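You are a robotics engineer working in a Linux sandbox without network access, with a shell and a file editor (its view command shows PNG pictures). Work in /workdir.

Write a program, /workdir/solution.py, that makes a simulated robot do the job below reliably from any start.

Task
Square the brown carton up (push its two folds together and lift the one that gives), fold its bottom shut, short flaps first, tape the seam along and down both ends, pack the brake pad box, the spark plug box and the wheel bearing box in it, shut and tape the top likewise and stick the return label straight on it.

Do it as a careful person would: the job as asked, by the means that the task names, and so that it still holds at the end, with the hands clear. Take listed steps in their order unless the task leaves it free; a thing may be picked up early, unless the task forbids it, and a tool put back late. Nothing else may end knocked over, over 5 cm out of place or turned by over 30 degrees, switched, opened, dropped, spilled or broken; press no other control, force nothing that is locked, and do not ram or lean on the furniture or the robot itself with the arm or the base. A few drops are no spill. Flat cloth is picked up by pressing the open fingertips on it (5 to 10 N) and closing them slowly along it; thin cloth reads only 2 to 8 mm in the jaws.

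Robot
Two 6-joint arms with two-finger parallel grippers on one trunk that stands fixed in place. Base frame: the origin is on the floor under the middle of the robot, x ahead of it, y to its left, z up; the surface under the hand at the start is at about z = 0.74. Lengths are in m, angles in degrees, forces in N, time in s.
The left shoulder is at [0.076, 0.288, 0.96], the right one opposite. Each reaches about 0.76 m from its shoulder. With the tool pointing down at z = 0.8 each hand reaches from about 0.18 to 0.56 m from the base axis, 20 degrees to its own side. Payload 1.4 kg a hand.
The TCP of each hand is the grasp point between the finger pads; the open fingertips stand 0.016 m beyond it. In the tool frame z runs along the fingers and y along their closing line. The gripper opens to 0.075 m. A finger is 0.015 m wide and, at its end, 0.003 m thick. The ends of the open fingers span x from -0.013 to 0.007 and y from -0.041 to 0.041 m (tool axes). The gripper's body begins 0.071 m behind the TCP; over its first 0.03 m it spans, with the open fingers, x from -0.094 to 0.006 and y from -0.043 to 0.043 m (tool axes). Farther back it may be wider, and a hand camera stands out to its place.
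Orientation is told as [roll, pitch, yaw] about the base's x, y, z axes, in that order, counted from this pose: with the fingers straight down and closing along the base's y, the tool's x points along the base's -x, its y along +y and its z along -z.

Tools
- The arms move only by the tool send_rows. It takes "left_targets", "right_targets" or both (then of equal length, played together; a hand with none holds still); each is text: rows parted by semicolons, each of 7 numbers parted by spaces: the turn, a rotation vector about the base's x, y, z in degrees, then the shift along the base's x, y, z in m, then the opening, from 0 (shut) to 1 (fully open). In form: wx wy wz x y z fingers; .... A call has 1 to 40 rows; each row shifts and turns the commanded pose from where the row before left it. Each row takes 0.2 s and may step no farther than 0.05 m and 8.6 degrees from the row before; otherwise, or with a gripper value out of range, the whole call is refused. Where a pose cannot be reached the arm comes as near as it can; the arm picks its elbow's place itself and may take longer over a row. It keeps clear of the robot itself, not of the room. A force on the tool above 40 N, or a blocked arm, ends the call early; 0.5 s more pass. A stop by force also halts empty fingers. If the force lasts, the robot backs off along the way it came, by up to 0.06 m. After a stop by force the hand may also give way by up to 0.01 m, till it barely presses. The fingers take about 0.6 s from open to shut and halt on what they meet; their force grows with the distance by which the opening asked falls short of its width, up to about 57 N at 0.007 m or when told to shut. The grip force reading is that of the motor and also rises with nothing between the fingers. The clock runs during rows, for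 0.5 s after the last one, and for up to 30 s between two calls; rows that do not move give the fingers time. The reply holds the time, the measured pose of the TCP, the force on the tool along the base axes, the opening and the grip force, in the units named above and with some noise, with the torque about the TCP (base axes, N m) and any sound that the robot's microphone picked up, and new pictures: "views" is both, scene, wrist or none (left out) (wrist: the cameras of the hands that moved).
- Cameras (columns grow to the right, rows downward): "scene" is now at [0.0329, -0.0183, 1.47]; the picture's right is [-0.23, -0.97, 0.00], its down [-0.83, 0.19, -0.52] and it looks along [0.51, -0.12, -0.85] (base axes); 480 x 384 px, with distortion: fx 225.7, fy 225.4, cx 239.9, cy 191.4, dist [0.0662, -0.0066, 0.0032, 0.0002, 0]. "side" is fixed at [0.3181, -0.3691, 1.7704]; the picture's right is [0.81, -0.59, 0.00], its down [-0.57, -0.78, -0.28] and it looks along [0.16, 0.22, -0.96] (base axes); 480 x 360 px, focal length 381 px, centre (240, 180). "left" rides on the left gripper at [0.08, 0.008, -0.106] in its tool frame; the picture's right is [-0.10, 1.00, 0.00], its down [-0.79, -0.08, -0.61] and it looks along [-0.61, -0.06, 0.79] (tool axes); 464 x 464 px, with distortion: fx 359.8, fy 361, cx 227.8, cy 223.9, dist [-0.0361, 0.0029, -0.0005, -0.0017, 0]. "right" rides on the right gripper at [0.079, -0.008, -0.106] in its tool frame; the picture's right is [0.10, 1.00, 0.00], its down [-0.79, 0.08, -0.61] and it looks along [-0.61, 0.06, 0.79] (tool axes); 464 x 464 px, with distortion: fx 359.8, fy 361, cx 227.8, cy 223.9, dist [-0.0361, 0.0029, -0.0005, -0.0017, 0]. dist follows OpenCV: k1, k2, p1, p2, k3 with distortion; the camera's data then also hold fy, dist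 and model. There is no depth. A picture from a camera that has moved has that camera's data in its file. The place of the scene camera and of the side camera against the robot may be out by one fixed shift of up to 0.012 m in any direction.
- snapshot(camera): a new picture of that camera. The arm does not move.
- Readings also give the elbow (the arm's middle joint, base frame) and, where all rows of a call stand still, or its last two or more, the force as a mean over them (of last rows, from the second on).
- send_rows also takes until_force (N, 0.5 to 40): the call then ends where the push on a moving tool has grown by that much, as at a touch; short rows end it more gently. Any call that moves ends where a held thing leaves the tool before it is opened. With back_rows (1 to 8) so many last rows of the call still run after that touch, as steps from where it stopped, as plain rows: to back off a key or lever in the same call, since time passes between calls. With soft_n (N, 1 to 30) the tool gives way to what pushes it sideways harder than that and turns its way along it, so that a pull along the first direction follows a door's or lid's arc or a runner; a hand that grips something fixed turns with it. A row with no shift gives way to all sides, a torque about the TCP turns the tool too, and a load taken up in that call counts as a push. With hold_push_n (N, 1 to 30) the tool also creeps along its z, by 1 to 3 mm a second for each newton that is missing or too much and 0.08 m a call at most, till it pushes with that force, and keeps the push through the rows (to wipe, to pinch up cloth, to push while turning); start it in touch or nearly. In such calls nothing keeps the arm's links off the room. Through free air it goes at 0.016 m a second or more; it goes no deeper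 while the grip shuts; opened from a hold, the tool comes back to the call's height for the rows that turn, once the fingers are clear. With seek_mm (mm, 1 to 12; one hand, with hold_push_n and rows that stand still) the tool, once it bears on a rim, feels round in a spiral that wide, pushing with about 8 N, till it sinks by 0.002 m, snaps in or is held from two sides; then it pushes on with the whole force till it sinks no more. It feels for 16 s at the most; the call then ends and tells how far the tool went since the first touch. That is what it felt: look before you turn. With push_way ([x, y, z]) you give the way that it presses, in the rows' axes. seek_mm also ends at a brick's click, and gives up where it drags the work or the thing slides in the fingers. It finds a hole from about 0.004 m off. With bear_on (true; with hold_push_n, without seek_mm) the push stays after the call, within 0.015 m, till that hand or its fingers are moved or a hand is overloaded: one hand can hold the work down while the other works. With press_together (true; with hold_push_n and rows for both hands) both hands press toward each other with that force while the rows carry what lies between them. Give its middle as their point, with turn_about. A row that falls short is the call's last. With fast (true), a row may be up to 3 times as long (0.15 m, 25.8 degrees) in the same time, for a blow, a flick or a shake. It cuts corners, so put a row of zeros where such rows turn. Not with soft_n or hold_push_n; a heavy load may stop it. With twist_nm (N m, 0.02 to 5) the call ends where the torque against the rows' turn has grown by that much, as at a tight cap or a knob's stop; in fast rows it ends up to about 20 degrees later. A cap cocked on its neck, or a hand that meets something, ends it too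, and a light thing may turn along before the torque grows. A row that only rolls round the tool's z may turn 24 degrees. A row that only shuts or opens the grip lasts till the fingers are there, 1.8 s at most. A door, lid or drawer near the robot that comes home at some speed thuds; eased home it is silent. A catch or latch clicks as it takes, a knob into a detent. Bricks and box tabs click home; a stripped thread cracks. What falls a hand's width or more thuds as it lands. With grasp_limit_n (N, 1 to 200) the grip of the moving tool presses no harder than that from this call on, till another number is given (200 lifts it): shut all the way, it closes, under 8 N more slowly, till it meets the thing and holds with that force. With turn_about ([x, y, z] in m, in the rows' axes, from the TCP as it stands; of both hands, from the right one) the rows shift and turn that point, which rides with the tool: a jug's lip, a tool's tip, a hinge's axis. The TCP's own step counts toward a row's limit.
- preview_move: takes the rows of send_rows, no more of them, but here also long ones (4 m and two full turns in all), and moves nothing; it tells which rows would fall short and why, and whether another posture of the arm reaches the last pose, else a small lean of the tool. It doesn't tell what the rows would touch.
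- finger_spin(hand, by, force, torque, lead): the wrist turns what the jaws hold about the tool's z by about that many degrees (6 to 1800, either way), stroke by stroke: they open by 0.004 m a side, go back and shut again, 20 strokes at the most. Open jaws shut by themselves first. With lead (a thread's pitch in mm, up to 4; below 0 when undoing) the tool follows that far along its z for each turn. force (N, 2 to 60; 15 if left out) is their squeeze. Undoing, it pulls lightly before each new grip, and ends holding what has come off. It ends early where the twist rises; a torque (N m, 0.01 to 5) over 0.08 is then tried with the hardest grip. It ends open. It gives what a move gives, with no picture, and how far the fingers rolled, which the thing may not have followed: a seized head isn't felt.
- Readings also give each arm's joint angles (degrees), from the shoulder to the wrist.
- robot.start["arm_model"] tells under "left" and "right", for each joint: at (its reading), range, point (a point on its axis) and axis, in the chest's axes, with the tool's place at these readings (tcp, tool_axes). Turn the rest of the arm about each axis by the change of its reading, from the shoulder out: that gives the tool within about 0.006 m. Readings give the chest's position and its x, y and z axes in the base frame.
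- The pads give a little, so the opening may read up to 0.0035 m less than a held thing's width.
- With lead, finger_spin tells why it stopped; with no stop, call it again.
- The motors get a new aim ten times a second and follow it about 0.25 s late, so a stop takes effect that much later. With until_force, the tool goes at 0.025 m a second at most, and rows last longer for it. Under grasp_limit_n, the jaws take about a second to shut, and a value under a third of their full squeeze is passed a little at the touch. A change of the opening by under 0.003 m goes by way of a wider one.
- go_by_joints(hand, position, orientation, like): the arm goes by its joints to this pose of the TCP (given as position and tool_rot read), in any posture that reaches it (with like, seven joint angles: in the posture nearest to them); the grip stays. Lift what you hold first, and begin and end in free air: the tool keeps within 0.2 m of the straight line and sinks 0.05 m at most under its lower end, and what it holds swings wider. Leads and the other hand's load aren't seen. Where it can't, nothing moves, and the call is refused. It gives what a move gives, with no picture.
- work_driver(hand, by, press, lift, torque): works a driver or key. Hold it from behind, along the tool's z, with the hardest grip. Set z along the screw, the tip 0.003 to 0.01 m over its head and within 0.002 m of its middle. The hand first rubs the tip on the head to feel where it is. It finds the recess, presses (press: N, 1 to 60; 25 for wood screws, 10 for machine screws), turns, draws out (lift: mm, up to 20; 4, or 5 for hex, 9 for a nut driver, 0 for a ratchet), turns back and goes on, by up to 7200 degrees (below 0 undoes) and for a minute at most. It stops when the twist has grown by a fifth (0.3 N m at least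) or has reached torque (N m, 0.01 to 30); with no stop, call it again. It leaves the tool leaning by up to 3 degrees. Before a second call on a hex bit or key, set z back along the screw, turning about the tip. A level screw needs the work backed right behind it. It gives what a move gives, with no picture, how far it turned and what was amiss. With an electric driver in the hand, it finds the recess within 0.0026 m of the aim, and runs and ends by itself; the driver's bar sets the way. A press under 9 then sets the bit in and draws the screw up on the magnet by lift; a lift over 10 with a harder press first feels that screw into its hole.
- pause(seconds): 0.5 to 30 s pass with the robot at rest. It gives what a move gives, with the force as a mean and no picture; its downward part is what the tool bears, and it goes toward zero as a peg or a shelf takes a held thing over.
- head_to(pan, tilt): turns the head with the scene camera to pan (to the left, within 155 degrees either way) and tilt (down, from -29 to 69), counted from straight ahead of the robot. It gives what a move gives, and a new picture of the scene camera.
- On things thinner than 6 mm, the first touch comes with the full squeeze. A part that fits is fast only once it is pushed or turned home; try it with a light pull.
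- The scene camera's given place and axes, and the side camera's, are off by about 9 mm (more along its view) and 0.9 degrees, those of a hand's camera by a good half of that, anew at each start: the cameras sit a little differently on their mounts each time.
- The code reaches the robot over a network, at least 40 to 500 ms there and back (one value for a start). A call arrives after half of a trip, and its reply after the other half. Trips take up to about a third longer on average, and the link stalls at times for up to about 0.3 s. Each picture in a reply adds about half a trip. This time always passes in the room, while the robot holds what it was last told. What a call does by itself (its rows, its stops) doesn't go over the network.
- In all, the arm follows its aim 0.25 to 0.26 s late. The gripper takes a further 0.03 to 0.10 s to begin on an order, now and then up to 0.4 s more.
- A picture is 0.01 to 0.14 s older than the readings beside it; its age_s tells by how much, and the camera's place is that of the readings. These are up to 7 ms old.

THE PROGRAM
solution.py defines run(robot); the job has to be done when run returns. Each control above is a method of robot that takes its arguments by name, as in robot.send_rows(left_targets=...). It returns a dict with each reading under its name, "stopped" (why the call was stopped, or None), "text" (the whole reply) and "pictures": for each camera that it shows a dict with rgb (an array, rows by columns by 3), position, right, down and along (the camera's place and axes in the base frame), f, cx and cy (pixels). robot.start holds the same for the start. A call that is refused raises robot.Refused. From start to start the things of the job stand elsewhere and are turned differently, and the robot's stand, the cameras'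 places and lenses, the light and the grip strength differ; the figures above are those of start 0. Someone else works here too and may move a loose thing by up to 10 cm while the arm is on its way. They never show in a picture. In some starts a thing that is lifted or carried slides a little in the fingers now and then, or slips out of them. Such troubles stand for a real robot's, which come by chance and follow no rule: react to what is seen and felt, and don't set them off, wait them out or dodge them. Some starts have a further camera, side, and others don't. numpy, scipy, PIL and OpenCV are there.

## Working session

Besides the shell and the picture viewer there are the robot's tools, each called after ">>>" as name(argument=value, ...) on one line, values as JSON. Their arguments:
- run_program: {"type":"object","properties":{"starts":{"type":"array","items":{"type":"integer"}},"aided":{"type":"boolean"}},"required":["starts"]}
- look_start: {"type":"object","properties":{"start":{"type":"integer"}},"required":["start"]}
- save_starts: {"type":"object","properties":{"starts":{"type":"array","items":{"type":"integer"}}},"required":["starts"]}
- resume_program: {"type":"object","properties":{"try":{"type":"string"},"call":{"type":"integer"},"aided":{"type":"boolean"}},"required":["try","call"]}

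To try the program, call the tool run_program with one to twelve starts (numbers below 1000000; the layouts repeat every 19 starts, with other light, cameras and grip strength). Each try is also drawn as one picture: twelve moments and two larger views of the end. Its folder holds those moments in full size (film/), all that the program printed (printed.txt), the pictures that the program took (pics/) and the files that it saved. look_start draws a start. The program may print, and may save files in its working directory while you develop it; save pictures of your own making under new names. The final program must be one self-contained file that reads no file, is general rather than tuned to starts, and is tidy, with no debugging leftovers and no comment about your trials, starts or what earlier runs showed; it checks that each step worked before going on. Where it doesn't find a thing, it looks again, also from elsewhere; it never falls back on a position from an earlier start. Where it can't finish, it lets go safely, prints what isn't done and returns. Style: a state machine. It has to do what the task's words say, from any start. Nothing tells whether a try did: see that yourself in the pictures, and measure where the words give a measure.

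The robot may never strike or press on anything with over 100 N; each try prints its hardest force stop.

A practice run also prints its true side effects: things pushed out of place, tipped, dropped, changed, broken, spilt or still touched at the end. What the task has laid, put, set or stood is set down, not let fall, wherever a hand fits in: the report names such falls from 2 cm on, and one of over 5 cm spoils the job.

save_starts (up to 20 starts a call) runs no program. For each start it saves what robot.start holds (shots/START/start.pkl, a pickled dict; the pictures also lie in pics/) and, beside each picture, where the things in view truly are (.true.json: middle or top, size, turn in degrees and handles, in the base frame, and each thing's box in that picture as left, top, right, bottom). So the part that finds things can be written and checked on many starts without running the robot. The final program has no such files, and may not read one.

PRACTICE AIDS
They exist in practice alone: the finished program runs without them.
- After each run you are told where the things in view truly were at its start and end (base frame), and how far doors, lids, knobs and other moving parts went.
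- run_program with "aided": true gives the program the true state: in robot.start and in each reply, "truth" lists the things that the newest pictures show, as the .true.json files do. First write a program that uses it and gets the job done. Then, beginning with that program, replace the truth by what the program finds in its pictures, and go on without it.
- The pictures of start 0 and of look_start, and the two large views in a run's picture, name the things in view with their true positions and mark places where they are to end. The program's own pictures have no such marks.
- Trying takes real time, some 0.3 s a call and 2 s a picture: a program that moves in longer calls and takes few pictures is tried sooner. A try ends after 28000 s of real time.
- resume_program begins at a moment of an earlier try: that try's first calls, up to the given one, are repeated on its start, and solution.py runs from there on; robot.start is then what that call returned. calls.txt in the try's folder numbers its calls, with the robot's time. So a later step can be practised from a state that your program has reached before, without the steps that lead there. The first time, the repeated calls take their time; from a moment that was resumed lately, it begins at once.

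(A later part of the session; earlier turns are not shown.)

```bash
cd /workdir; head -c 29000 src/e_job.py
```

```text
# ---------------------------------------------------------------- the job

PARKED = {h: (vec(0.17, 0.55 * SIDE[h], 1.02), tool(0, -15, 60 * SIDE[h])) for h in HANDS}
SHORT_FLAP_PLACE, LONG_FLAP_PLACE, TAPING_PLACE = (-0.13, 84), (-0.18, 64), (-0.205, 126)
TURNING_PLACE, PACKING_PLACE = (-0.15, 90), (-0.09, 92)
BERTHS = {'spark': (-0.04, 0, -22), 'brake': (0.026, 0, 14), 'bearing': (0.015, 0.034, 8)}


class Job:
    """The state machine. Each state is a method that returns the name of the next one."""

    def __init__(self, body, eyes):
        self.body, self.eyes = body, eyes
        self.things, self.gun, self.gun_home, self.work_x = {}, None, None, None
        self.blank, self.carton, self.face = None, None, 'bottom'
        self.grasp, self.gun_guess = None, None

    # ------------------------------------------------------------ helpers

    def obstacles(self, without=()):
        """Blocks for all but the carton."""
        blocks = [block for name, block in self.things.items() if name not in without]
        return blocks + (gun_blocks(self.gun) if self.gun and 'gun' not in without else [])

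    def everything(self):
        own = self.carton.blocks(hollow=True) if self.carton else [blank_block(self.blank)] if self.blank else []
        return self.obstacles() + own

    def room_at(self, spots, spheres):
        """For each spot, the least gap between the things on the table and these spheres when shifted there."""
        return np.min([distance_to(spots[:, None] + spheres[:, :3], block) - spheres[:, 3] for block in self.obstacles()], axis=(0, 2))

    def park(self):
        self.body.bring(PARKED, self.everything())

    def see_blank(self):
        self.park()
        self.blank = self.eyes.blank(self.blank)
        return self.blank

    def see_carton(self):
        self.park()
        self.carton = self.eyes.carton(self.carton)
        return self.carton

    def place(self, where):
        """The carton as near to a working place as the things on the table let it be."""
        y, toward = where
        spots = np.array([vec(self.work_x + dx, y + dy, TABLE + 0.01) for dx in np.arange(-0.02, 0.04, 0.01) for dy in np.arange(-0.15, 0.04, 0.01)])
        half = vec(LENGTH / 2 + 0.01, WIDTH / 2 + (0.03 if toward < 100 else 0), 0)
        room = self.room_at(spots, np.c_[outline(Block(0 * Z, yawed(toward), half)), np.zeros(80)])
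        spot = spots[np.argmax(np.minimum(room, 0.025) - 0.1 * np.linalg.norm(spots[:, :2] - (self.work_x, y), axis=1))]
        return self.carton.settled(*spot[:2], yawed(toward))

    def is_at(self, where, reach, degrees):
        goal = self.place(where)
        return (np.linalg.norm((goal.centre - self.carton.centre)[:2]) < reach
                and abs(wrap(heading(self.carton.axes[:, 0]) - where[1])) < degrees)

    def best_axes(self, h, options, tips, blocks, opening=0):
        """The first of these tool axes that leaves about the most room with the fingertips at each of the tips."""
        R = np.repeat(options[:, None], len(tips), 1)
        worth = self.body.worth(h, behind(np.array(tips), R), R, [blocks] * len(tips), opening)
        return options[np.argmax(worth > worth.max() - 0.1)]

    def clasp(self, h, way, spot, openings):
        """The best way for a hand to bear on its end wall all along a way: its worth, tool axes in the carton's, and opening.

        Two fingertips across the wall keep the carton from turning and shearing; shut fingers reach farther round.
        """
        tips, found = np.array([pose.at(*spot + SIDE[h] * (LENGTH / 2 + 0.008) * X) for pose in way]), []
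        for opening in openings:
            options, liking = [], []
            for slant in np.radians((25, 33, 41, 50) if opening else (36, 45, 55, 62, 68)):
                for around in np.radians(np.arange(0, 360, 10)):
                    lean = vec(0, math.cos(around), math.sin(around))
                    z = -SIDE[h] * X * math.cos(slant) - lean * math.sin(slant)
                    for flat in (np.cross(X, lean), np.cross(lean, X)):
                        options.append(np.column_stack([np.cross(flat, z), flat, z] if opening else [flat, np.cross(z, flat), z]))
                        liking.append(0.3 + 0.3 * abs(lean[2]) if opening else 0)
            R = np.array([[pose.axes @ option for pose in way] for option in options])
            worth = self.body.worth(h, behind(tips, R), R, [self.obstacles() + pose.blocks() for pose in way], opening, margin=0.01)
            worth = np.minimum(worth, 0.8) + liking
            found.append((worth.max(), options[np.argmax(worth)], opening))
        return max(found, key=lambda option: option[0])

    def carry(self, goal, squeeze=9.0):
        """Clasp the carton by its end walls and set it down at goal.

        To tip it, the hands clasp it near the side that has to come up, so that its weight swings it round.
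        """
        body, start, plans = self.body, self.carton, []
        tipping = abs(goal.axes[2] @ start.axes[2]) < 0.5
        spot = 0.058 * goal.axes[2] + 0.012 * Z if tipping else 0 * Z
        for short in (0, 12, 24) if tipping else (0,):
            way = start.way_to(goal.moved(goal.centre, goal.axes @ turn(-short * X)), 6, 0.002)
            found = {h: self.clasp(h, way, spot, (0,) if tipping else (0.65, 0)) for h in HANDS}
            plans.append((min(option[0] for option in found.values()) - short / 60, way, found))
            if plans[-1][0] > 0.7:
                break
        worth, way, found = max(plans, key=lambda plan: plan[0])
        print('   clasp', round(worth, 2), [(found[h][1][:, 2].round(2), found[h][2]) for h in HANDS], turn_of(way[-1].axes @ goal.axes.T).round())  # DEV
        if worth < -0.5:
            raise NoWay('the hands have no room to clasp the carton')

        def holding(pose, force=0.0, gap=0.0, weight=0.0, axes=None):
            return {h: (*body.bearing(h, pose.at(*spot + SIDE[h] * (LENGTH / 2 + 0.005 + gap) * X), (pose.axes if axes is None else axes) @ found[h][1],
                                      weight * Z - SIDE[h] * force * pose.axes[:, 0]), found[h][2]) for h in HANDS}

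        body.bring(holding(start, gap=0.03), self.everything())
        body.track([holding(start, gap=0.02), holding(start, gap=0.012)], step=0.015)
        body.follow(holding(start, squeeze), step=0.012, swing=3, rest=1)
        self.carton, down, last = goal, goal.moved(goal.centre - 0.005 * Z, goal.axes), way[-1].axes
        body.follow(side_by_side([holding(pose, squeeze, weight=1.0) for pose in way[1:-1]]), step=0.02, swing=5)
        body.follow(holding(down, squeeze, axes=last), step=0.008, swing=3)
        body.follow(side_by_side([holding(down, axes=last), holding(down, gap=0.03, axes=last)]), step=0.012, swing=3)

    def carry_by_flap(self, goal):
        """Take the empty carton to goal by a long flap, for a clasp would crush it while both ends are open.

        In a tipping, its low edge trails on the table and the flap bends, so that the hand need not turn as far.
        """
        body, tipping = self.body, self.carton.axes[2, 2] < 0.5
        edge, back = vec(*goal.at(0, WIDTH / 2, 0)[:2], TABLE), turn(-11 * tipping * goal.axes[:, 0])
        way = self.carton.way_to(goal.moved(edge + back @ (goal.centre - edge), back @ goal.axes), 6, 0.003)[1:-1]

        def pinching(pose, grip, share, depth=0.035, bent=True):
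            h, i, slant, station, bend = grip
            radial, normal = pose.flap_axes(i, (bend + 7) * share - bend if tipping else 0)
            z = -SIDE[h] * pose.axes[:, 0] * math.sin(math.radians(slant)) - radial * math.cos(math.radians(slant))
            y = normal * SIDE[h] * (1 if i == 3 else -1)
            R = np.column_stack([np.cross(y, z), y, z])
            reach = (FLAP - depth) * (radial if bent else pose.axes[:, 2])
            return behind(pose.hinge(i)[0] + SIDE[h] * station * pose.axes[:, 0] + reach, R), R

        plans = []
        for h in HANDS:
            grips = [(h, i, slant, station, bend) for bend in ((18, 28) if tipping else (0,)) for station in (0.02, 0.05)
                     for i in ((3,) if tipping else (2, 3)) for slant in (30, 40, 20, 50, 0)]
            paths = [[pinching(pose, grip, k / 5) for k, pose in enumerate(way)] for grip in grips]
            p, R = (np.array([[pose[k] for pose in path] for path in paths]) for k in (0, 1))
            worth = body.worth(h, p, R, [self.obstacles() + pose.blocks(without=(2, 3)) for pose in way], 0.5, margin=0.01)
            best = np.argmax(worth > worth.max() - 0.15)
            plans.append((worth[best] - grips[best][4] / 100, grips[best], paths[best]))
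        worth, grip, path = max(plans, key=lambda plan: plan[0])
        print('   pinch', grip, round(worth, 2))  # DEV
        if worth < -0.3:
            raise NoWay('the hands have no room at the long flaps')
        h = grip[0]
        body.bring({h: (*pinching(way[0], grip, 0, -0.025, False), 0.9)}, self.everything())
        body.track([{h: pinching(way[0], grip, 0, depth, False)} for depth in (-0.01, 0.015, 0.035)], step=0.02)
        body.grip(h, 0, grasp_limit_n=30)
        if body.width(h) < 0.0008:
            raise Trouble('the hand missed the flap')
        self.carton = goal
        body.follow({h: path[1:]}, step=0.02, swing=5)
        body.track([{h: (path[-1][0] - 0.006 * Z, path[-1][1])}] * 2, step=0.008)
        body.grip(h, 0.9, grasp_limit_n=200)
        R = path[-1][1]
        body.follow({h: [(behind(goal.hinge(grip[1])[0] + (FLAP - depth) * Z + SIDE[h] * grip[3] * goal.axes[:, 0], R), R) for depth in (0.025, -0.03)]}, step=0.012)

    def shift_carton(self, where, state):
        if self.face == 'bottom' and max(self.carton.flaps[:2]) < 80:
            self.carry_by_flap(self.place(where))
        else:
            self.carry(self.place(where))
        self.see_carton()
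        return state

    # ------------------------------------------------------------ states: squaring

    def survey(self):
        """Look at the table, then show the fingertips to the camera so that it agrees with the hands."""
        self.park()
        self.things, self.gun, edge = self.eyes.survey()
        self.blank = self.eyes.blank(None)
        for x, y, z in ((0.42, -0.2, 0.82), (0.44, -0.17, 0.94), (0.33, -0.17, 0.94)):
            poses = {h: (behind(vec(x, y + 0.09 * SIDE[h], z), R), R, 0) for h in HANDS for R in [leaning(-80 * SIDE[h], 45, 90 * SIDE[h])]}
            self.body.bring(poses, self.everything())
            self.eyes.note_fingertips()
        self.park()
        self.things, self.gun, edge = self.eyes.survey()
        self.gun_home, self.blank = self.gun, self.eyes.blank(self.blank)
        self.work_x = float(np.clip(edge + 0.12, 0.39, 0.43))
        while self.work_x > edge + 0.1 and distance_to(vec(self.work_x + 0.13, -0.25, 0.78), self.things['stand']) < 0.04:
            self.work_x -= 0.01
        return 'straighten'

    def straighten(self):
        """Drag the flat carton under two fingertips until its folds lie left and right, with room for the hands."""
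        body, blank = self.body, self.blank
        middle, error = blank_block(blank).centre, wrap(90 - heading(blank.axes[:, 0]))
        spots = np.array([vec(self.work_x + x, y, middle[2]) for x in np.arange(-0.03, 0.07, 0.01) for y in np.arange(-0.38, -0.13, 0.01)])

        def rating(spots, swing):
            axes, last = yawed(swing) @ blank.axes, abs(error - swing) < 10
            spheres = [np.c_[outline(Block(0 * Z, axes, blank_block(blank).half)), np.zeros(80)]]
            for h in HANDS if last else ():
                R, cover = axes @ yawed(-90) @ tool(-18 * SIDE[h], -10, 0), hand_spheres(0)
                spheres.append(np.c_[behind(0.215 * SIDE[h] * axes[:, 0], R) + cover[:, :3] @ R.T, cover[:, 3]])
            return np.minimum(self.room_at(spots, np.vstack(spheres)), 0.02) - 0.12 * np.abs(spots - (self.work_x + 0.02, -0.2, middle[2])) @ (1, 0.4, 0)

        if blank.angle > 12 or abs(error) < 8 and rating(middle[None], 0)[0] > rating(spots, error).max() - 0.009:
            return 'square'
        swing = np.clip(error, -32, 32)
        stops = [middle] + [spots[np.argmax(rating(spots, k * swing))] for k in (0.5, 1)]

        def tip(h, k):
            centre = vec(*(np.interp(k, [0, 0.5, 1], [stop[i] for stop in stops]) for i in (0, 1)), TABLE + 0.01)
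            return centre + yawed(swing * (k - 0.5)) @ (0.1 * SIDE[h] * Y)

        axes = {h: self.best_axes(h, leanings((25, 35, 48), 10 - SIDE[h] * vec(50, 25, 75), (0, 45, -45, 90, -90)),
                                  [tip(h, k) for k in (0, 0.5, 1)], self.obstacles()) for h in HANDS}

        def pressing(k, force, height=0.0):
            return {h: (*body.bearing(h, tip(h, k) + height * Z, axes[h], -force * Z), 0) for h in HANDS}

        body.bring(pressing(0, 0, 0.04), self.everything())
        body.follow(pressing(0, 7), step=0.012)
        body.follow(side_by_side([pressing(k, 7) for k in (0.25, 0.5, 0.75, 1)]), step=0.015)
        body.follow(pressing(1, 0, 0.05), step=0.02)
        self.blank = Blank(stops[-1] + yawed(swing) @ (blank.fold - middle), yawed(swing) @ blank.axes, blank.angle)
        self.see_blank()
        return 'straighten'

    def square(self):
        """Push the folds together, lift the right one, and bend the walls past square so that they spring back to it."""
        body, blank = self.body, self.blank
        frame, first = blank.axes @ yawed(-90), blank.angle if blank.angle > 12 else 0

        fold = blank.fold

        def holding(angle, push, gap=0.0, height=0.0, down=0.0, slid=0.0):
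            a, radius = math.radians(angle), np.interp(angle, [0, 25, 60, 100], [0.171, 0.168, 0.158, 0.148])
            origin, floating = fold - slid * blank.axes[:, 0], height > 0 or slid > 0
            chord = vec(0, LENGTH + WIDTH * math.cos(a), -WIDTH * math.sin(a))
            right = origin + frame @ vec(0, -LENGTH - radius * math.cos(a) - gap, radius * math.sin(a) + height - 0.004)
            left = origin + frame @ vec(0, 0.004 + gap, height + (0.012 if slid else -0.002))
            force = push * unit(chord) * (1, 1, angle > 24) - down * Z
            roll = np.interp(angle, [45, 65, 95, 120], [14, 22, 42, 60]), np.interp(angle, [25, 80], [14, 28])
            return {'left': (*body.bearing('left', left, frame @ tool(-roll[0], -10, 0), frame @ vec(0, -0.9 * force[1], -5 * (not floating))), 0),
                    'right': (*body.bearing('right', right, frame @ tool(roll[1], -10, 0), frame @ force), 0)}

        body.bring(holding(first, 0, 0.025, 0.05), self.everything())
        body.follow(holding(first, 0, 0.025, down=3), step=0.015)
        if not first:
            body.follow(side_by_side([holding(0, 8, down=2), holding(0, 20, down=1)]), step=0.006, swing=3, rest=1)
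            middle = (body.tip('left') + body.tip('right')) / 2
            fold = fold + blank.axes[:, 0] * ((middle - fold) @ blank.axes[:, 0] + (LENGTH + WIDTH) / 2)
            fold[2] = body.tip('left')[2] + 0.002
            body.follow(side_by_side([holding(angle, 20) for angle in (6, 12, 18, 24)]), step=0.005, swing=3)
        pushes = {30: 12, 37: 10, 45: 8, 55: 6, 68: 5}
        body.follow(side_by_side([holding(angle, push) for angle, push in pushes.items() if angle > min(first, 60)]), step=0.008, swing=3)
        way = [holding(68, 4.5, slid=slid) for slid in (0.001, 0.06, 0.12)]
        way += [holding(angle, 3, slid=0.12) for angle in (80, 90, 100, 110, 120)]
        body.follow(side_by_side(way), step=0.008, swing=3)
        fold, hinge = (fold - (0.12 + k) * blank.axes[:, 0] for k in (0, LENGTH))
        body.shift({'left': 0.13 * blank.axes[:, 0] + 0.07 * Z}, step=0.015)

        def bending(angle, force):
            a = math.radians(angle)
            tip = hinge + frame @ vec(0, 0.025, 0) + frame @ vec(0, -math.cos(a), math.sin(a)) * 0.14
            return body.bearing('right', tip, frame @ tool(25, -10, 0), frame @ vec(0, 0.3, -1) * force)

        body.follow({'right': [bending(125, 1), bending(135, 4), bending(140, 8)]}, step=0.008, swing=3, rest=8)
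        body.follow({'right': [bending(angle, 0) for angle in (130, 115, 100, 85, 70)]}, step=0.012, swing=3)
        self.blank = Blank(fold + 0.03 * blank.axes[:, 0], blank.axes, 86)
        return 'stand_up' if abs(self.see_blank().angle - 90) < 14 else 'straighten'

    def stand_up(self):
        blank = self.blank
        middle = blank_block(blank).centre
        self.carton = Carton(middle, blank.axes @ turn(-90 * X)).settled(*middle[:2], blank.axes @ turn(-90 * X))
        self.carry_by_flap(self.place(SHORT_FLAP_PLACE))
        self.see_carton()
        return 'fold_short'

    # ------------------------------------------------------------ states: shutting

    def fold_short(self):
        """Fold the short flaps in, and on past level where there is room, so that they stay down."""
        if not self.is_at(SHORT_FLAP_PLACE, 0.03, 8):
            return self.shift_carton(SHORT_FLAP_PLACE, 'fold_short')
        body, carton = self.body, self.carton
        first, last = carton.flaps[:2], (175, 175 if self.face == 'bottom' else 108)

        def folding(angle, force=0.0, gap=0.0, back=False):
            poses = {}
            for i, h in enumerate(HANDS):
                a = np.clip(angle, 0.59 * (last[i] - 12) - 5 if back else first[i], last[i])
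                R = turn(-carton.axes[:, 0] * np.interp(a, [20, 70, 120, 170], [10, 3, 3, 10]))
                R = R @ carton.end_on(i, np.interp(a, [60, 110, 160, 175], [45, 35, 14, 4]))
                normal = carton.flap_axes(i, a)[1]
                tip = carton.touching(i, a, R, np.interp(a, [60, 140], [0.058, 0.05]), -0.008) + gap * normal
                poses[h] = (*body.bearing(h, tip, R, -force * normal), 0.6)
            return poses

        body.bring(folding(0, gap=0.025), self.everything())
        body.track([folding(0, gap=0.012), folding(0, gap=0.004)], step=0.012)
        for angles in ((10, 21, 32), range(43, 100, 11), range(109, 181, 11)):
            body.follow(side_by_side([folding(a, np.interp(a, [0, 30, 150], [2, 4.5, 6])) for a in angles]), step=0.012, swing=4, rest=1)
            if body.lags(folding(angles[-1]), 0.022):
                body.follow(folding(0, gap=0.025), step=0.015)
                raise Trouble('a short flap does not go in')
        body.follow(side_by_side([folding(a, back=True) for a in (165, 145, 120, 95, 70, 50)] + [folding(50, gap=0.03, back=True)]), step=0.015)
        carton.flaps[:2] = [0.59 * (a - 12) for a in last]
        flaps = self.see_carton().flaps
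        return 'fold_long' if flaps[0] > 88 and flaps[1] > 45 else 'fold_short'

    def fold_long(self):
        """The left hand folds the near flap while the right backs the carton and keeps its short flap down; then they swap."""
        if not self.is_at(LONG_FLAP_PLACE, 0.03, 8):
            return self.shift_carton(LONG_FLAP_PLACE, 'fold_long')
        body, carton = self.body, self.carton
        toward, along, across = heading(carton.axes[:, 0]), *carton.axes.T[:2]
        job = {'left': (2, leaning(toward - 110, 40)), 'right': (3, leaning(toward + 10, 48, -20))}

        def on_flap(h, angle, force=0 * Z, gap=0.0):
            i, R = job[h]
            return (*body.bearing(h, carton.touching(i, angle, R, 0.066, -0.02) + gap * carton.flap_axes(i, angle)[1], R, force), 0)

        def straddling(height, force=0 * Z, gap=0.0, back=0.0):
            tip = carton.at(-0.085 - back, 0.03 - (WIDTH + CARD) / 2 - gap, HEIGHT / 2 - 0.004 + height)
            return (*body.bearing('right', tip, carton.end_on(1, 57), force), 0.8)

        def fold(h, brace, skew):
            angles, force, goal = np.arange(-20, 111, 2.0), 7.0, 0
            arc = np.array([on_flap(h, a)[0] for a in angles])
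            for _ in range(14):
                reached = angles[np.argmin(np.linalg.norm(arc - body.pose(h)[0], axis=1))]
                if reached > 84:
                    return
                force = np.clip(force + 0.12 * (goal - reached), 2, 14)
                goal = min(92, max(goal, reached + 18))
                radial, normal = carton.flap_axes(job[h][0], goal - 8)
                push = -force * normal - 2 * radial
                push += skew * (push @ across) * along
                body.follow({h: on_flap(h, goal, push), OTHER[h]: brace(-push * (1, 1, 0))}, step=0.015)
            raise Trouble('a long flap does not go down')

        body.bring({'right': straddling(0.04, gap=0.026, back=0.07), 'left': on_flap('left', carton.flaps[2], gap=0.025)}, self.everything())
        body.track([{'right': straddling(0.04, gap=0.026, back=back)} for back in (0.055, 0.03)], step=0.015)
        body.follow({'right': [straddling(0.025, -2 * Z, 0.02, 0.005), straddling(0, -5 * Z, 0.012), straddling(0, -5 * Z)],
                     'left': on_flap('left', carton.flaps[2])}, step=0.012)
        fold('left', lambda force: straddling(0, force - 5 * Z), 0.4)
        body.follow({'left': on_flap('left', 90, -10 * Z), 'right': straddling(0, gap=0.02)}, step=0.015)
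        body.follow({'right': straddling(0.04, gap=0.026, back=0.075)}, step=0.02)
        carton.flaps[:3] = 92, 92, 90
        body.bring({'right': on_flap('right', carton.flaps[3], gap=0.025)}, self.everything())
        body.follow({'right': on_flap('right', carton.flaps[3])}, step=0.012)
        fold('right', lambda force: on_flap('left', 90, 0.5 * force - 9 * Z), 0)
        body.follow({h: [on_flap(h, a) for a in (90, 70, 46)] + [on_flap(h, 46, gap=0.025)] for h in HANDS}, step=0.015)
        carton.flaps[2:] = 48, 48
        return 'take_gun' if min(self.see_carton().flaps[2:]) > 35 else 'fold_short'

    # ------------------------------------------------------------ states: taping

    def gun_holding(self, gun, force=0 * Z, weight=GUN_WEIGHT):
        """The command under which the gun in the right hand is at this pose and its roller exerts that force."""
        loads = [(gun[0] + gun[1] @ ROLLER, force), (gun[0] + gun[1] @ vec(-0.02, -0.01, 0), weight * Z)]
        return self.body.arms['right'].pushing(*compose(gun, self.grasp), loads)

    def grasp_worth(self, guns, grasp):
        """For each list of gun poses, how well the right hand can have this grasp at all of them."""
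        p, R = (np.array([[compose(gun, grasp)[k] for gun in way] for way in guns]) for k in (0, 1))
        return self.body.worth('right', p, R, [self.obstacles(without=['gun']) + [self.carton.hull()]] * p.shape[1], 0.75, margin=0.01)

    def pick_gun(self, grasp):
        body = self.body
        p, R = compose(self.gun, grasp)
        body.bring({'right': (p + 0.06 * Z, R, 0.75)}, self.everything())
        body.track([{'right': (p + height * Z, R)} for height in (0.04, 0.015, 0, 0)], step=0.02)
        body.grip('right', 0, grasp_limit_n=200, rest=1)
        if not 0.012 < body.width('right') < 0.035:
            raise Trouble('the hand missed the handle of the tape gun')
        self.grasp, gun, self.gun = grasp, self.gun, None
        body.hold('right', grasp, GUN_SPHERES)
        self.gun_guess = gun
        body.follow({'right': [self.gun_holding((gun[0] + height * Z, gun[1])) for height in (0.0, 0.05)]}, step=0.015)

    def put_gun(self, gun):
        body = self.body
        body.travel('right', self.gun_holding((gun[0] + 0.05 * Z, gun[1])), self.everything())
        body.follow({'right': [self.gun_holding((gun[0] + 0.01 * Z, gun[1])), self.gun_holding((gun[0] - 0.004 * Z, gun[1]), weight=0)]}, step=0.01)
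        self.drop_gun(gun)

    def drop_gun(self, gun):
        self.body.grip('right', 0.75)
        self.body.load['right'], self.grasp, self.gun = np.zeros((0, 4)), None, gun
        self.body.shift({'right': 0.07 * Z}, step=0.02)

    def see_gun(self):
        self.park()
        self.gun = self.eyes.gun(self.gun)
        return self.gun

    def gun_rest(self):
        """A place near its own where the gun lies so that the hand can take it both ways round."""
        hub, axes = self.gun_home
        middle, blocks = hub + axes @ GUN_MIDDLE, [self.things['stand'], Block(vec(self.work_x, -0.2, TABLE), np.eye(3), vec(0.15, 0.19, 0.2))]
        guns = [(middle + vec(x, y, 0) - yawed(toward) @ GUN_MIDDLE, yawed(toward))
                for toward in range(35, 80, 8) for x in np.arange(-0.09, 0.04, 0.03) for y in np.arange(-0.09, 0.07, 0.03)]
        worth = np.minimum(*(self.grasp_worth([[gun] for gun in guns], gun_grasp(20, backward)) for backward in (True, False)))
        for k, gun in enumerate(guns):
            spots = np.vstack([outline(block) for block in gun_blocks(gun)])
            room = min(distance_to(spots, block).min() for block in blocks)
            beyond = max(0, middle[1] - 0.02 - gun[0][1]) + max(0, self.work_x - 0.02 - gun[0][0])
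            worth[k] = min(worth[k], room / 0.02) - 2 * np.linalg.norm(gun[0] - hub) - 10 * beyond
        return guns[np.argmax(worth)]

    def take_gun(self):
        """Taping needs the hand's camera on the side of the gun's head; the wrist reaches that only once the gun is turned."""
        if not self.is_at(TAPING_PLACE, 0.025, 5):
            return self.shift_carton(TAPING_PLACE, 'take_gun')
        gun = self.see_gun()
        if self.grasp_worth([[gun]], gun_grasp(20, True))[0] < 0.6:
            rest = self.gun_rest()
            self.pick_gun(max((gun_grasp(pitch, False) for pitch in (20, 30, 10, 40)), key=lambda grasp: self.grasp_worth([[gun, rest]], grasp)[0]))
            self.put_gun(rest)
            return 'take_gun'
        self.pick_gun(gun_grasp(20, True))
        return 'tape'

    def tape(self):
        """Roll up the right end wall, along the seam and down the left end wall while the left hand holds the carton."""
        body, carton, arm = self.body, self.carton, self.body.arms['right']
        along, top = carton.axes[:, 0], HEIGHT / 2 + 0.003
        lag, offset = np.zeros(6), np.zeros(3)

        def gun_at(station, height, lean):
            return gun_rolling(carton.at(station, 0, top + height) - offset, along, lean)

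        def roll(station, height, lean, force=0 * Z, times=1):
            gun = gun_at(station, height, lean)
            for _ in range(times):
                body.follow({'right': arm.chain(arm.angles(*self.gun_holding(gun, force))[0] + lag)[:2]}, step=0.012, swing=4)
                held = compose(body.pose('right'), invert(self.grasp))
                miss = gun[0] + gun[1] @ ROLLER - held[0] - held[1] @ ROLLER
                give = unit(force) * (miss @ unit(force)) if force.any() else 0
                error = arm.angles(*compose((gun[0] - give, gun[1]), self.grasp))[0] - arm.angles(*body.pose('right'))[0]
                lag[:] += 0.6 * error * min(1, 0.012 / np.linalg.norm(miss - give + 1e-9))
            return held

        def on_seam(height, force, opening=0.5, back=0.0):
            return (*body.bearing('left', carton.at(0.08 + back, 0, top + height), carton.end_on(0, 43), -force * Z), opening)

        body.bring({'right': self.gun_holding(gun_at(-0.175, -0.045, -20)), 'left': on_seam(0.08, 0, 1)}, self.everything())
        body.follow({'left': [on_seam(0.045, 4, 1), on_seam(0.02, 9, 1), on_seam(0.005, 13, 0.8), on_seam(0, 15)]}, step=0.012)
        carton.flaps = [90] * 4
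        offset += self.eyes.roller(roll(-0.175, -0.045, -20, times=3), carton)
        roll(-0.17, -0.045, -20, times=2)
        for height in (-0.045, -0.045, -0.033, -0.022, -0.012):
            roll(-0.14, height, -20, 6 * along)
        roll(-0.14, -0.003, -15, 2 * along)
        for way in ((-0.14, 0.008, -10), (-0.137, 0.018, 0), (-0.127, 0.022, 8), (-0.112, 0.02, 15)):
            roll(*way)
        for station in np.arange(-0.105, -0.02, 0.018):
            roll(station, 0.012, 16, -7 * Z)
        body.follow({'left': on_seam(0.03, 0, back=0.04)}, step=0.02)
        top_way = [(-0.012, 0.012, 22), (0.01, 0.012, 28), (0.035, 0.012, 32), (0.06, 0.012, 36), (0.085, 0.012, 42), (0.105, 0.012, 48)]
        corner, options = carton.at(0.07, -0.068, top), leanings(range(29, 76, 9), range(-135, -40, 12), (0, 45, -45))
        worth = body.worth('left', behind(corner, options)[:, None], options[:, None], [self.obstacles() + [carton.trunk()]], 0, margin=0.01)
        options = options[worth > worth.max() - 0.3]
        commands = [body.bearing('left', corner, R, -14 * Z) for R in options]
        q = body.arms['left'].angles(*(np.array([command[k] for command in commands]) for k in (0, 1)))[0]
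        passing = [compose(gun_at(*way), self.grasp) for way in top_way[1::2] + [(0.14, 0.008, 60), (0.138, -0.052, 62)]]
        worth = np.min([body.gaps('left', q, [], 0, other)[0][:, 38:].min(1) for other in passing], axis=0)
        R = options[np.argmax(worth > min(worth.max() - 0.005, 0.055))]
        print('   corner', worth.max().round(2), Rotation.from_matrix(R @ DOWN).as_euler('ZYZ', degrees=True).round())  # DEV
        body
```

```bash
cd /workdir; tail -c +28990 src/e_job.py; cat dev/truth.py dev/jhook.py dev/hook.py dev/j.sh dev/off.py dev/cam.py
```

```text
       body.bring({'left': (behind(corner + 0.03 * Z, R), R, 0)}, self.everything())
        body.follow({'left': body.bearing('left', corner, R, -14 * Z)}, step=0.015)
        for way in top_way:
            roll(*way, -6 * Z)
        for way in ((0.118, 0.014, 52), (0.13, 0.016, 56), (0.14, 0.008, 60), (0.14, -0.006, 62)):
            roll(*way)
        for height in (-0.015, -0.027, -0.04, -0.052):
            roll(0.138, height, 62, -5 * along)
        for lean in (52, 42, 34):
            roll(0.138, -0.052, lean, -4 * along)
        for way in ((0.15, -0.052, 26), (0.165, -0.052, 16), (0.18, -0.052, 8), (0.2, -0.052, 8), (0.22, -0.04, 8)):
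            roll(*way)
        body.follow({'left': (behind(corner + 0.05 * Z, R), R)}, step=0.02)
        body.bring({'left': PARKED['left']}, self.everything())
        self.put_gun(self.gun_guess)
        self.see_carton()
        return 'turn_over' if self.face == 'bottom' else 'return_gun'

    # ------------------------------------------------------------ states: turning over and packing

    def turn_over(self):
        """Tip the carton away from the robot twice, so that it stands on its taped bottom."""
        carton = self.carton
        if self.face == 'bottom':
            if not self.is_at(TURNING_PLACE, 0.04, 10):
                return self.shift_carton(TURNING_PLACE, 'turn_over')
            carton = self.carton = Carton(carton.centre, carton.axes @ turn(180 * X), legs=False)
            self.face = 'top'
        if carton.axes[2, 2] > 0.5:
            return 'pack'
        if carton.axes[2, 2] < -0.5:
            self.carry(carton.settled(self.work_x, TURNING_PLACE[0], yawed(TURNING_PLACE[1]) @ turn(-90 * X)))
        else:
            self.carry_by_flap(self.place(PACKING_PLACE))
        self.see_carton()
        return 'turn_over'

    def box_grasps(self, box, lean):
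        """The tool's poses in the axes of a box, each with those axes turned so that the tool leans toward their -x."""
        R = leaning(180, lean)
        turns = (0, 180, 90, -90) if box.half[0] < 0.03 else (0, 180)
        return (behind((0.008 - box.half[2]) * Z, R), R), [(box.centre, box.axes @ yawed(angle)) for angle in turns]

    def reach_for(self, name, lean):
        """The best of a box's grasps with that lean: its worth, the grasp and the box's pose."""
        grasp, poses = self.box_grasps(self.things[name], lean)
        p, R = (np.array([[compose((centre + height * Z, axes), grasp)[k] for height in (0, 0.07)] for centre, axes in poses]) for k in (0, 1))
        blocks = [block for block in self.everything() if block is not self.things[name]]
        worth = self.body.worth('left', p, R, [blocks] * 2, 1.0, margin=0.008)
        return worth.max(), grasp, poses[np.argmax(worth)]

    def pick_box(self, name, lean):
        """Take a box with the left hand, looking again from close by, and return the grasp."""
        body, lag = self.body, None
        for _ in range(4):
            _, grasp, pose = self.reach_for(name, lean)
            p, R = compose(pose, grasp)
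            body.bring({'left': (p + 0.07 * Z, R, 1)}, self.everything())
            self.things[name] = box = self.eyes.box(name, self.things[name])
            if np.linalg.norm(box.centre - pose[0]) < 0.02 and abs(wrap(heading(box.axes[:, 0]) - heading(pose[1][:, 0]), 90)) < 15:
                break
        else:
            raise Trouble('the %s box does not stay in its place' % name)
        grasp, poses = self.box_grasps(box, lean)
        p, R = compose(max(poses, key=lambda option: option[1][:, 0] @ pose[1][:, 0]), grasp)
        body.track([{'left': (p + height * Z, R)} for height in (0.055, 0.04, 0.018, 0.003, 0)], step=0.02)
        body.grip('left', 0, grasp_limit_n=35, rest=1)
        if abs(body.width('left') - 2 * box.half[1]) > 0.008:
            body.grip('left', 1)
            body.shift({'left': 0.07 * Z})
            raise Trouble('the hand missed the %s box' % name)
        del self.things[name]
        body.hold('left', grasp, block_spheres(box.half))
        body.track([{'left': (p + height * Z, R)} for height in (0.02, 0.05)], step=0.015)
        return grasp

    def lower_box(self, way, width):
        """Lower the held box along a way, let go of it at the end, and draw the hand back the same way."""
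        body = self.body
        body.travel('left', body.arms['left'].pushing(*way[0], [(way[0][0], 2 * Z)]), self.everything())
        body.track([{'left': pose} for pose in way[:1] + way[:-1] + [(way[-1][0] + 0.006 * Z, way[-1][1])]], step=0.02)
        body.follow({'left': way[-1]}, step=0.006, rest=1)
        body.grip('left', (width + 0.009) / 0.075)
        body.load['left'] = np.zeros((0, 4))
        body.follow({'left': way[-2::-1]}, step=0.02)

    def pack(self):
        """Set the next box down toward the right end, where it leaves the left short flap room to swing in."""
        names = [name for name in BERTHS if name in self.things]
        if not names:
            return 'fold_short'
        if not self.is_at(PACKING_PLACE, 0.03, 15):
            return self.shift_carton(PACKING_PLACE, 'pack')
        body, carton, name = self.body, self.carton, names[0]
        half, (lane, floor, tilt) = self.things[name].half, BERTHS[name]
        blocks, axes, plans = self.everything(), carton.axes @ turn(tilt * X), []
        opening = (2 * half[1] + 0.008) / 0.075
        for lean in (12, 20, 28, 35):
            reach, grasp, _ = self.reach_for(name, lean)
            berths = [compose((carton.at(station, lane, 0.008 - HEIGHT / 2 + floor + np.abs(axes[2]) @ half), axes), grasp) for station in (-0.025, -0.035, -0.045, -0.055)]
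            worth = body.worth('left', *(np.array([[pose[k]] for pose in berths]) for k in (0, 1)), [blocks], opening, margin=0.008)
            plans.append((min(worth.max(), 0.7) + min(reach, 0.7) - abs(lean - 22) / 200, lean, berths[np.argmax(worth)], worth.max(), reach))
        _, lean, berth, *rest = max(plans, key=lambda plan: plan[0])
        print('   pack', name, lean, np.round(rest, 2))  # DEV
        self.pick_box(name, lean)
        self.lower_box(body.climb('left', berth, self.everything(), TABLE + 0.235, opening)[::-1], 2 * half[1])
        self.see_carton()
        return 'pack'
STAND_X={11:0.53,16:0.55,2:0.68,5:0.66}
class TruthEyes:
    def __init__(s,b): s.b=b; s.headed=False
    def T(s):
        if not s.headed: s.b.call('head_to',pan=-15,tilt=55); s.headed=True
        else: s.b.call('snapshot',camera='scene')
        return s.b.truth()
    def survey(s):
        T={**{t['name']:t for t in s.b.robot.start.get('truth',[])},**s.T()}; th={}
        if DRY: T=DRYTRUTH
        for n,k in(('brake pad box','brake'),('spark plug box','spark'),('wheel bearing box','bearing'),('label feeder','feeder')):
            if n not in T: continue
            t=T[n]; th[k]=Block(A(*t['centre']),yawed(t['yaw']),A(*t['size'])/2)
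        c=T['brown carton']['centre']; sx={(.38,):0}.get(0); th['stand']=Block(A(*T['leaflet']['centre']),yawed(T['leaflet']['yaw']),A(*T['leaflet']['size'])/2) if 'leaflet' in T else Block(A(min(c[0]+0.2,0.72)+0.095,-0.2,0.87),np.eye(3),A(.095,.25,.135))
        return th,s.gun_of(T['red tape gun']),np.clip(c[0]-0.15,0.17,0.33)
    def note_fingertips(s): s.b.call('snapshot',camera='scene'); [s.b.call('snapshot',camera=h) for h in HANDS if not DRY and s.b.aim[h][0][2]<0.9]
    def gun_of(s,t): G=yawed(t['yaw']); return A(*t['centre'])-G@A(-0.0365,-0.0085,0),G
    def gun(s,guess):
        T=s.T(); return guess if DRY else s.gun_of(T['red tape gun'])
    def box(s,name,guess):
        s.b.call('snapshot',camera='left'); T=s.b.truth()
        if DRY: return guess
        if not any(name in n for n in T): T=s.T()
        t=[v for n,v in T.items() if name in n][0]; return Block(A(*t['centre']),yawed(t['yaw']),A(*t['size'])/2)
    def blank(s,guess):
        T=s.T()
        if DRY and guess: return guess
        if DRY: T=DRYTRUTH
        w=T.get('brown carton left wall',T.get('brown carton right wall',{'now':2})); c=T['brown carton']; ax=yawed(c['yaw']+180)
        for n in('back wall','back bottom flap','back top flap'):
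            if 'brown carton '+n in T:
                d=A(*T['brown carton '+n]['centre'])-A(*c['centre']); w={'now':round(math.degrees(math.atan2(d[2]-0.004,-d@ax[:,0])),1)}; break
        f=A(*c['centre'])+0.12*ax[:,0]; f[2]=0.74; (guess and guess.angle>3) and print('   blank',f,c['yaw'],w['now'],'tilt',c['tilt']); return Blank(f,ax,w['now'])
    def carton(s,guess):
        T=s.T()
        if DRY: return guess
        if 'brown carton' not in T: s.b.call('snapshot',camera='side'); T={**T,**s.b.truth()}
        if 'brown carton' not in T:
            t=[t for n,t in T.items() if n.startswith('brown carton') and 'yaw' in t and 'back' in n]; print(t); w=T['brown carton back wall']; ax=yawed(T['spark plug box']['yaw']); c=A(*w['centre'])
            T['brown carton']=dict(centre=c+0.17*ax[:,1]*np.sign(ax[0,1]),yaw=T['spark plug box']['yaw'],tilt=90)
        P=lambda n:A(*T['brown carton'+n]['centre']) if 'brown carton'+n in T else None
        hd=heading(guess.axes[:,0]); yaw=hd+wrap(T['brown carton']['yaw']-hd,180)
        for u,v in((' left wall',' right wall'),(' back wall','')):
            if P(u) is not None and P(v) is not None: c=(P(u)+P(v))/2; break
        else: c=P('')+0.085*np.sign((guess.centre-P(''))@yawed(T['brown carton']['yaw'])[:,1])*yawed(T['brown carton']['yaw'])[:,1]*(T['brown carton']['tilt']>45 and T['brown carton']['tilt']<135)
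        K=guess.settled(c[0],c[1],yawed(yaw-hd)@guess.axes); K=Carton(K.centre,K.axes,K.flaps,K.legs)
        face='bottom' if K.legs else 'top'
        for n,t in T.items():
            if n.endswith(face+' flap'):
                d=K.axes.T@(A(*t['centre'])-K.centre); K.flaps[(2+int(d[1]<0)) if ('front' in n or 'back' in n) else int(d[0]<0)]=t['now']
        print('   carton',c,'h',yaw,'tilt',T['brown carton']['tilt'],np.round(K.flaps),'shear',T.get('brown carton left wall',{}).get('now'),'other',[round(t['now']) for n,t in T.items() if n.endswith('flap') and face not in n],[(n[:5],(K.axes.T@(A(*t['centre'])-K.centre)).round(3).tolist(),t['tilt']) for n,t in T.items() if n.endswith(' box') and np.linalg.norm(A(*t['centre'])-K.centre)<0.13])
        return K
    def roller(s,held,K):
        T=s.T()
        if not DRY: s.b.call('snapshot',camera='left')
        if DRY or 'red tape gun' not in T: return 0*Z
        t=T['red tape gun']; c=A(*t['centre']); d=c-A(*t['handles'][0]); Tv=K.axes[:,0]
        al=math.degrees(math.atan2(-d@Tv,-d[2]))-10.3; o,G=gun_rolling(0*Z,Tv,al); ro=c-G@GUN_MIDDLE+G@ROLLER+K.axes[:,1]*(d@K.axes[:,1])*1.45
        off=ro-held[0]-held[1]@ROLLER; print('   roller off',K.axes.T@off); return off
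import base64, traceback
DRY='dry' in sys.argv[0]
def freeze(o):
    if isinstance(o,Carton): return ('$C',o.centre.tolist(),o.axes.tolist(),[float(v) for v in o.flaps],o.legs)
    if isinstance(o,np.ndarray): return ('$A',o.tolist())
    if hasattr(o,'_fields'): return ('$N',type(o).__name__,[freeze(v) for v in o])
    if isinstance(o,dict): return {k:freeze(v) for k,v in o.items()}
    if isinstance(o,(list,tuple)): return type(o)(freeze(v) for v in o)
    return o.item() if isinstance(o,np.generic) else o
def thaw(o):
    if isinstance(o,tuple) and o and isinstance(o[0],str) and o[0][:1]=='$':
        return Carton(np.array(o[1]),np.array(o[2]),o[3],o[4]) if o[0]=='$C' else np.array(o[1]) if o[0]=='$A' else globals()[o[1]](*thaw(o[2]))
    if isinstance(o,dict): return {k:thaw(v) for k,v in o.items()}
    if isinstance(o,(list,tuple)): return type(o)(thaw(v) for v in o)
    return o
def run(robot):
    b=Dev(robot,globals().get('STATE')); job=Job(b,TruthEyes(b)); state='survey'; marks=[]; b.job=job
    if 'JOB' in globals():
        state=JOB['state']; job.__dict__.update(thaw(JOB['job'])); b.load={h:v.reshape(-1,4) for h,v in thaw(JOB['load']).items()}; job.eyes.headed=True
    try:
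        for _ in range(40):
            marks.append(dict(n=b.n,state=state,job=freeze({k:v for k,v in job.__dict__.items() if k not in('body','eyes')}),load=freeze(b.load)))
            print('##',b.n,state)
            if state in STOP or not hasattr(job,state) or sum(m['state']==state for m in marks[-7:])>5: break
            state=getattr(job,state)()
    except Trouble as e: print('TROUBLE',b.n,e,[v for k,v in b.last.items() if 'reach' in k],[f.lineno for f in traceback.extract_tb(e.__traceback__)][1:])
    finally: b.flush(); pickle.dump(marks,open('marks.pkl','wb'))
if DRY: Body.lags=lambda *a: False
import pickle, sys, time
np.set_printoptions(precision=4,suppress=True,linewidth=200)
A=vec
def R2rpy(R): return Rotation.from_matrix(R@DOWN).as_euler('xyz',degrees=True)
class Dev(Body):
    def __init__(s,robot,state=None):
        if state and 'arm_model' not in robot.start:
            robot.start['arm_model']=ARM
        Body.__init__(s,robot); s.log=[]; s.n=0; s.last=robot.start
        if state:
            s.aim={h:(np.array(state[h][0]),tool(*state[h][1])) for h in HANDS}; s.opening={h:state[h][2] for h in HANDS}; s.n=state['n']
    def state(s):
        d={h:([round(float(v),5) for v in s.aim[h][0]],[round(float(v),3) for v in R2rpy(s.aim[h][1])],float(s.opening[h])) for h in HANDS}; d['n']=s.n
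        return d
    def call(s,name,**k):
        if s.log: s.log[-1]['state']=s.state()
        r=Body.call(s,name,**k); s.n+=1; s.last=r
        if 'heard' in r.get('text',''): print('   >>',s.n,r['text'].split('heard')[1].split('\n')[0])
        s.log.append(dict(n=s.n,name=name,state=s.state(),r={k:v for k,v in s.reading.items() if k!='pictures'},pics={c:{a:b for a,b in p.items() if a!='rgb'} for c,p in r['pictures'].items()}))
        for c,p in r['pictures'].items(): cv2.imwrite('c%03d_%s.png'%(s.n,c),np.ascontiguousarray(p['rgb'][:,:,::-1]))
        return r
    def flush(s):
        if s.log: s.log[-1]['state']=s.state()
        pickle.dump(s.log,open('log.pkl','wb'))
    def truth(s): return {t['name']:t for t in s.last.get('truth') or []}
    def rep(s,tag='',cam='scene'):
        for c in cam.split(): s.call('snapshot',camera=c)
        T=s.truth(); c=T.get('brown carton',{})
        print(s.n,tag,'Fl',s.force('left').round(),'Fr',s.force('right').round(),c.get('centre'),c.get('yaw'),c.get('tilt'),'|',' '.join('%s %.0f'%(''.join(w[0] for w in n.split()[2:]),t['now']) for n,t in T.items() if 'now' in t and 'back wall' not in n and abs(t['now'])>2.5))
        for n,t in T.items():
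            if ('tape' in n or 'strip' in n) and 'gun' not in n: print(t)
def run(robot):
    b=Dev(robot,globals().get('STATE'))
    try: exp(b)
    except Trouble as e: print('TROUBLE',b.n,e,[v for k,v in b.last.items() if 'reach' in k])
    finally: b.flush()
def seq(L): return {h:[w[h] for w in L] for h in L[0]}
ARM={'left': {'at': [35.11, 22.28, 0.0, 83.17, 74.2, 90.71, 34.28], 'range': [[-148.0, 173.0], [-88.0, 118.0], [0.0, 0.0], [2.0, 175.0], [-88.0, 88.0], [2.0, 178.0], [-118.0, 118.0]], 'point': [[0.06, 0.3, -0.0409], [0.0763, 0.2885, 0.0], [0.0763, 0.2885, 0.0], [0.1582, 0.2309, 0.2443], [0.3645, 0.0859, 0.2368], [0.3972, 0.0629, 0.1631], [0.3653, 0.0859, 0.1275]], 'axis': [[0.0, 0.0, -1.0], [0.5752, 0.818, 0.0], [0.0, 0.0, 0.0], [0.5752, 0.818, 0.0], [0.5752, 0.818, 0.0], [0.818, -0.5752, 0.006], [-0.012, -0.0068, 0.9999]], 'slides': [False, False, False, False, False, False, False], 'tcp': [0.3229, 0.0874, -0.004], 'tool_axes': [[-0.9998, 0.0145, -0.0119], [0.0144, 0.9999, 0.0069], [0.012, 0.0068, -0.9999]]}, 'right': {'at': [8.15, 2.92, 0.0, 107.4, 69.72, 90.65, 7.78], 'range': [[-148.0, 173.0], [-88.0, 118.0], [0.0, 0.0], [2.0, 175.0], [-88.0, 88.0], [2.0, 178.0], [-118.0, 118.0]], 'point': [[0.06, -0.3, -0.0409], [0.0798, -0.2971, 0.0], [0.0798, -0.2971, 0.0], [0.0931, -0.2952, 0.2637], [0.3412, -0.2597, 0.2348], [0.3802, -0.2541, 0.1608], [0.3412, -0.2601, 0.1255]], 'axis': [[0.0, 0.0, 1.0], [-0.1417, 0.9899, 0.0], [0.0, 0.0, 0.0], [-0.1417, 0.9899, 0.0], [-0.1417, 0.9899, 0.0], [-0.9899, -0.1417, 0.0006], [0.001, -0.0113, -0.9999]], 'slides': [False, False, False, False, False, False, False], 'tcp': [0.2973, -0.2619, -0.0055], 'tool_axes': [[-1.0, -0.0064, -0.0009], [-0.0064, 0.9999, -0.0113], [0.001, -0.0113, -0.9999]]}}
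#!/bin/bash
# j.sh TRY CALL [STOP states] | j.sh - START [STOP]; PY="python appended", job state = last mark <= CALL
cd /workdir; t=$1; c=$2; echo "STOP='''$3'''.split()" > /tmp/st.py
if [ $t = - ]; then a=$c; else python3 dev/st.py $t $c >> /tmp/st.py; a="$t $c"
python3 -c "
import pickle,glob;print('JOB=%r'%[m for m in pickle.load(open(glob.glob('runs/${t}_*/marks.pkl')[0],'rb')) if m['n']<=$c][-1])" >> /tmp/st.py; fi
echo "STEP=[]; CAMS='side'; $PY" > /tmp/e.py
cat src/a_geo.py src/b_body.py src/c_model.py $EYES src/e_job.py dev/hook.py dev/truth.py /tmp/st.py dev/jhook.py /tmp/e.py dev/xroute.py dev/xstep.py $EXTRA > solution.py
python3 dev/dry2.py $a 2>&1 | grep -vE "^[0-9]+ .*Fl \["
import pickle,glob,json
exec(open('/workdir/dev/kin.py').read()); exec(open('/workdir/dev/cam.py').read())
np.set_printoptions(precision=4,suppress=True,linewidth=200)
def shot(i,c): return Cam(pickle.load(open(f'/workdir/shots/{i}/start.pkl','rb'))['pictures'][c])
def rundir(t): return glob.glob(f'/workdir/runs/{int(t):03d}_*')[0]
def entry(t,n): return [e for e in pickle.load(open(rundir(t)+'/log.pkl','rb')) if e['n']==n][0]
def pic(t,n,c): return Cam(dict(entry(t,n)['pics'][c],rgb=cv2.imread(rundir(t)+'/c%03d_%s.png'%(n,c))[:,:,::-1].copy()))
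def save(ims,cols=9,name='a'):
    h=max(m.shape[0] for m in ims); w=max(m.shape[1] for m in ims); cols=min(cols,len(ims)); W=np.zeros((h*((len(ims)+cols-1)//cols),w*cols,3),np.uint8)
    for i,m in enumerate(ims): W[i//cols*h:i//cols*h+m.shape[0],i%cols*w:i%cols*w+m.shape[1]]=m
    cv2.imwrite(f'/workdir/v/{name}.png',W[:,:,::-1])
class Cam:
    def __init__(s,p):
        s.rgb=p.get('rgb'); s.p=np.array(p['position'],float)
        u,_,vt=np.linalg.svd(np.array([p['right'],p['down'],p['along']],float)); s.R=u@vt
        s.f=np.array([p['f'],p.get('fy',p['f'])]); s.c=np.array([p['cx'],p['cy']]); s.k=np.array(p.get('dist',[0]*5),float)
    def proj(s,P):
        v=(np.asarray(P,float)-s.p)@s.R.T; z=np.maximum(v[...,2],1e-3); x=v[...,0]/z; y=v[...,1]/z; r=x*x+y*y; k=s.k
        d=1+k[0]*r+k[1]*r*r+k[4]*r**3
        return np.stack([x*d+2*k[2]*x*y+k[3]*(r+2*x*x),y*d+k[2]*(r+2*y*y)+2*k[3]*x*y],-1)*s.f+s.c
    def ray(s,uv):
        uv=np.asarray(uv,float); K=np.array([[s.f[0],0,s.c[0]],[0,s.f[1],s.c[1]],[0,0,1]])
        n=cv2.undistortPoints(uv.reshape(-1,1,2),K,s.k).reshape(-1,2)
        return (np.c_[n,np.ones(len(n))]@s.R).reshape(*uv.shape[:-1],3)
    def hit(s,uv,z):
        d=s.ray(uv); return s.p+d*((z-s.p[2])/d[...,2:3])
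    def plan(s,o,ex,ey,n,m):
        i,j=np.mgrid[0:n,0:m]; uv=s.proj(np.asarray(o)+i[...,None]*np.asarray(ex)+j[...,None]*np.asarray(ey)).astype(np.float32)
        return cv2.remap(s.rgb,uv[...,0],uv[...,1],cv2.INTER_CUBIC)
```

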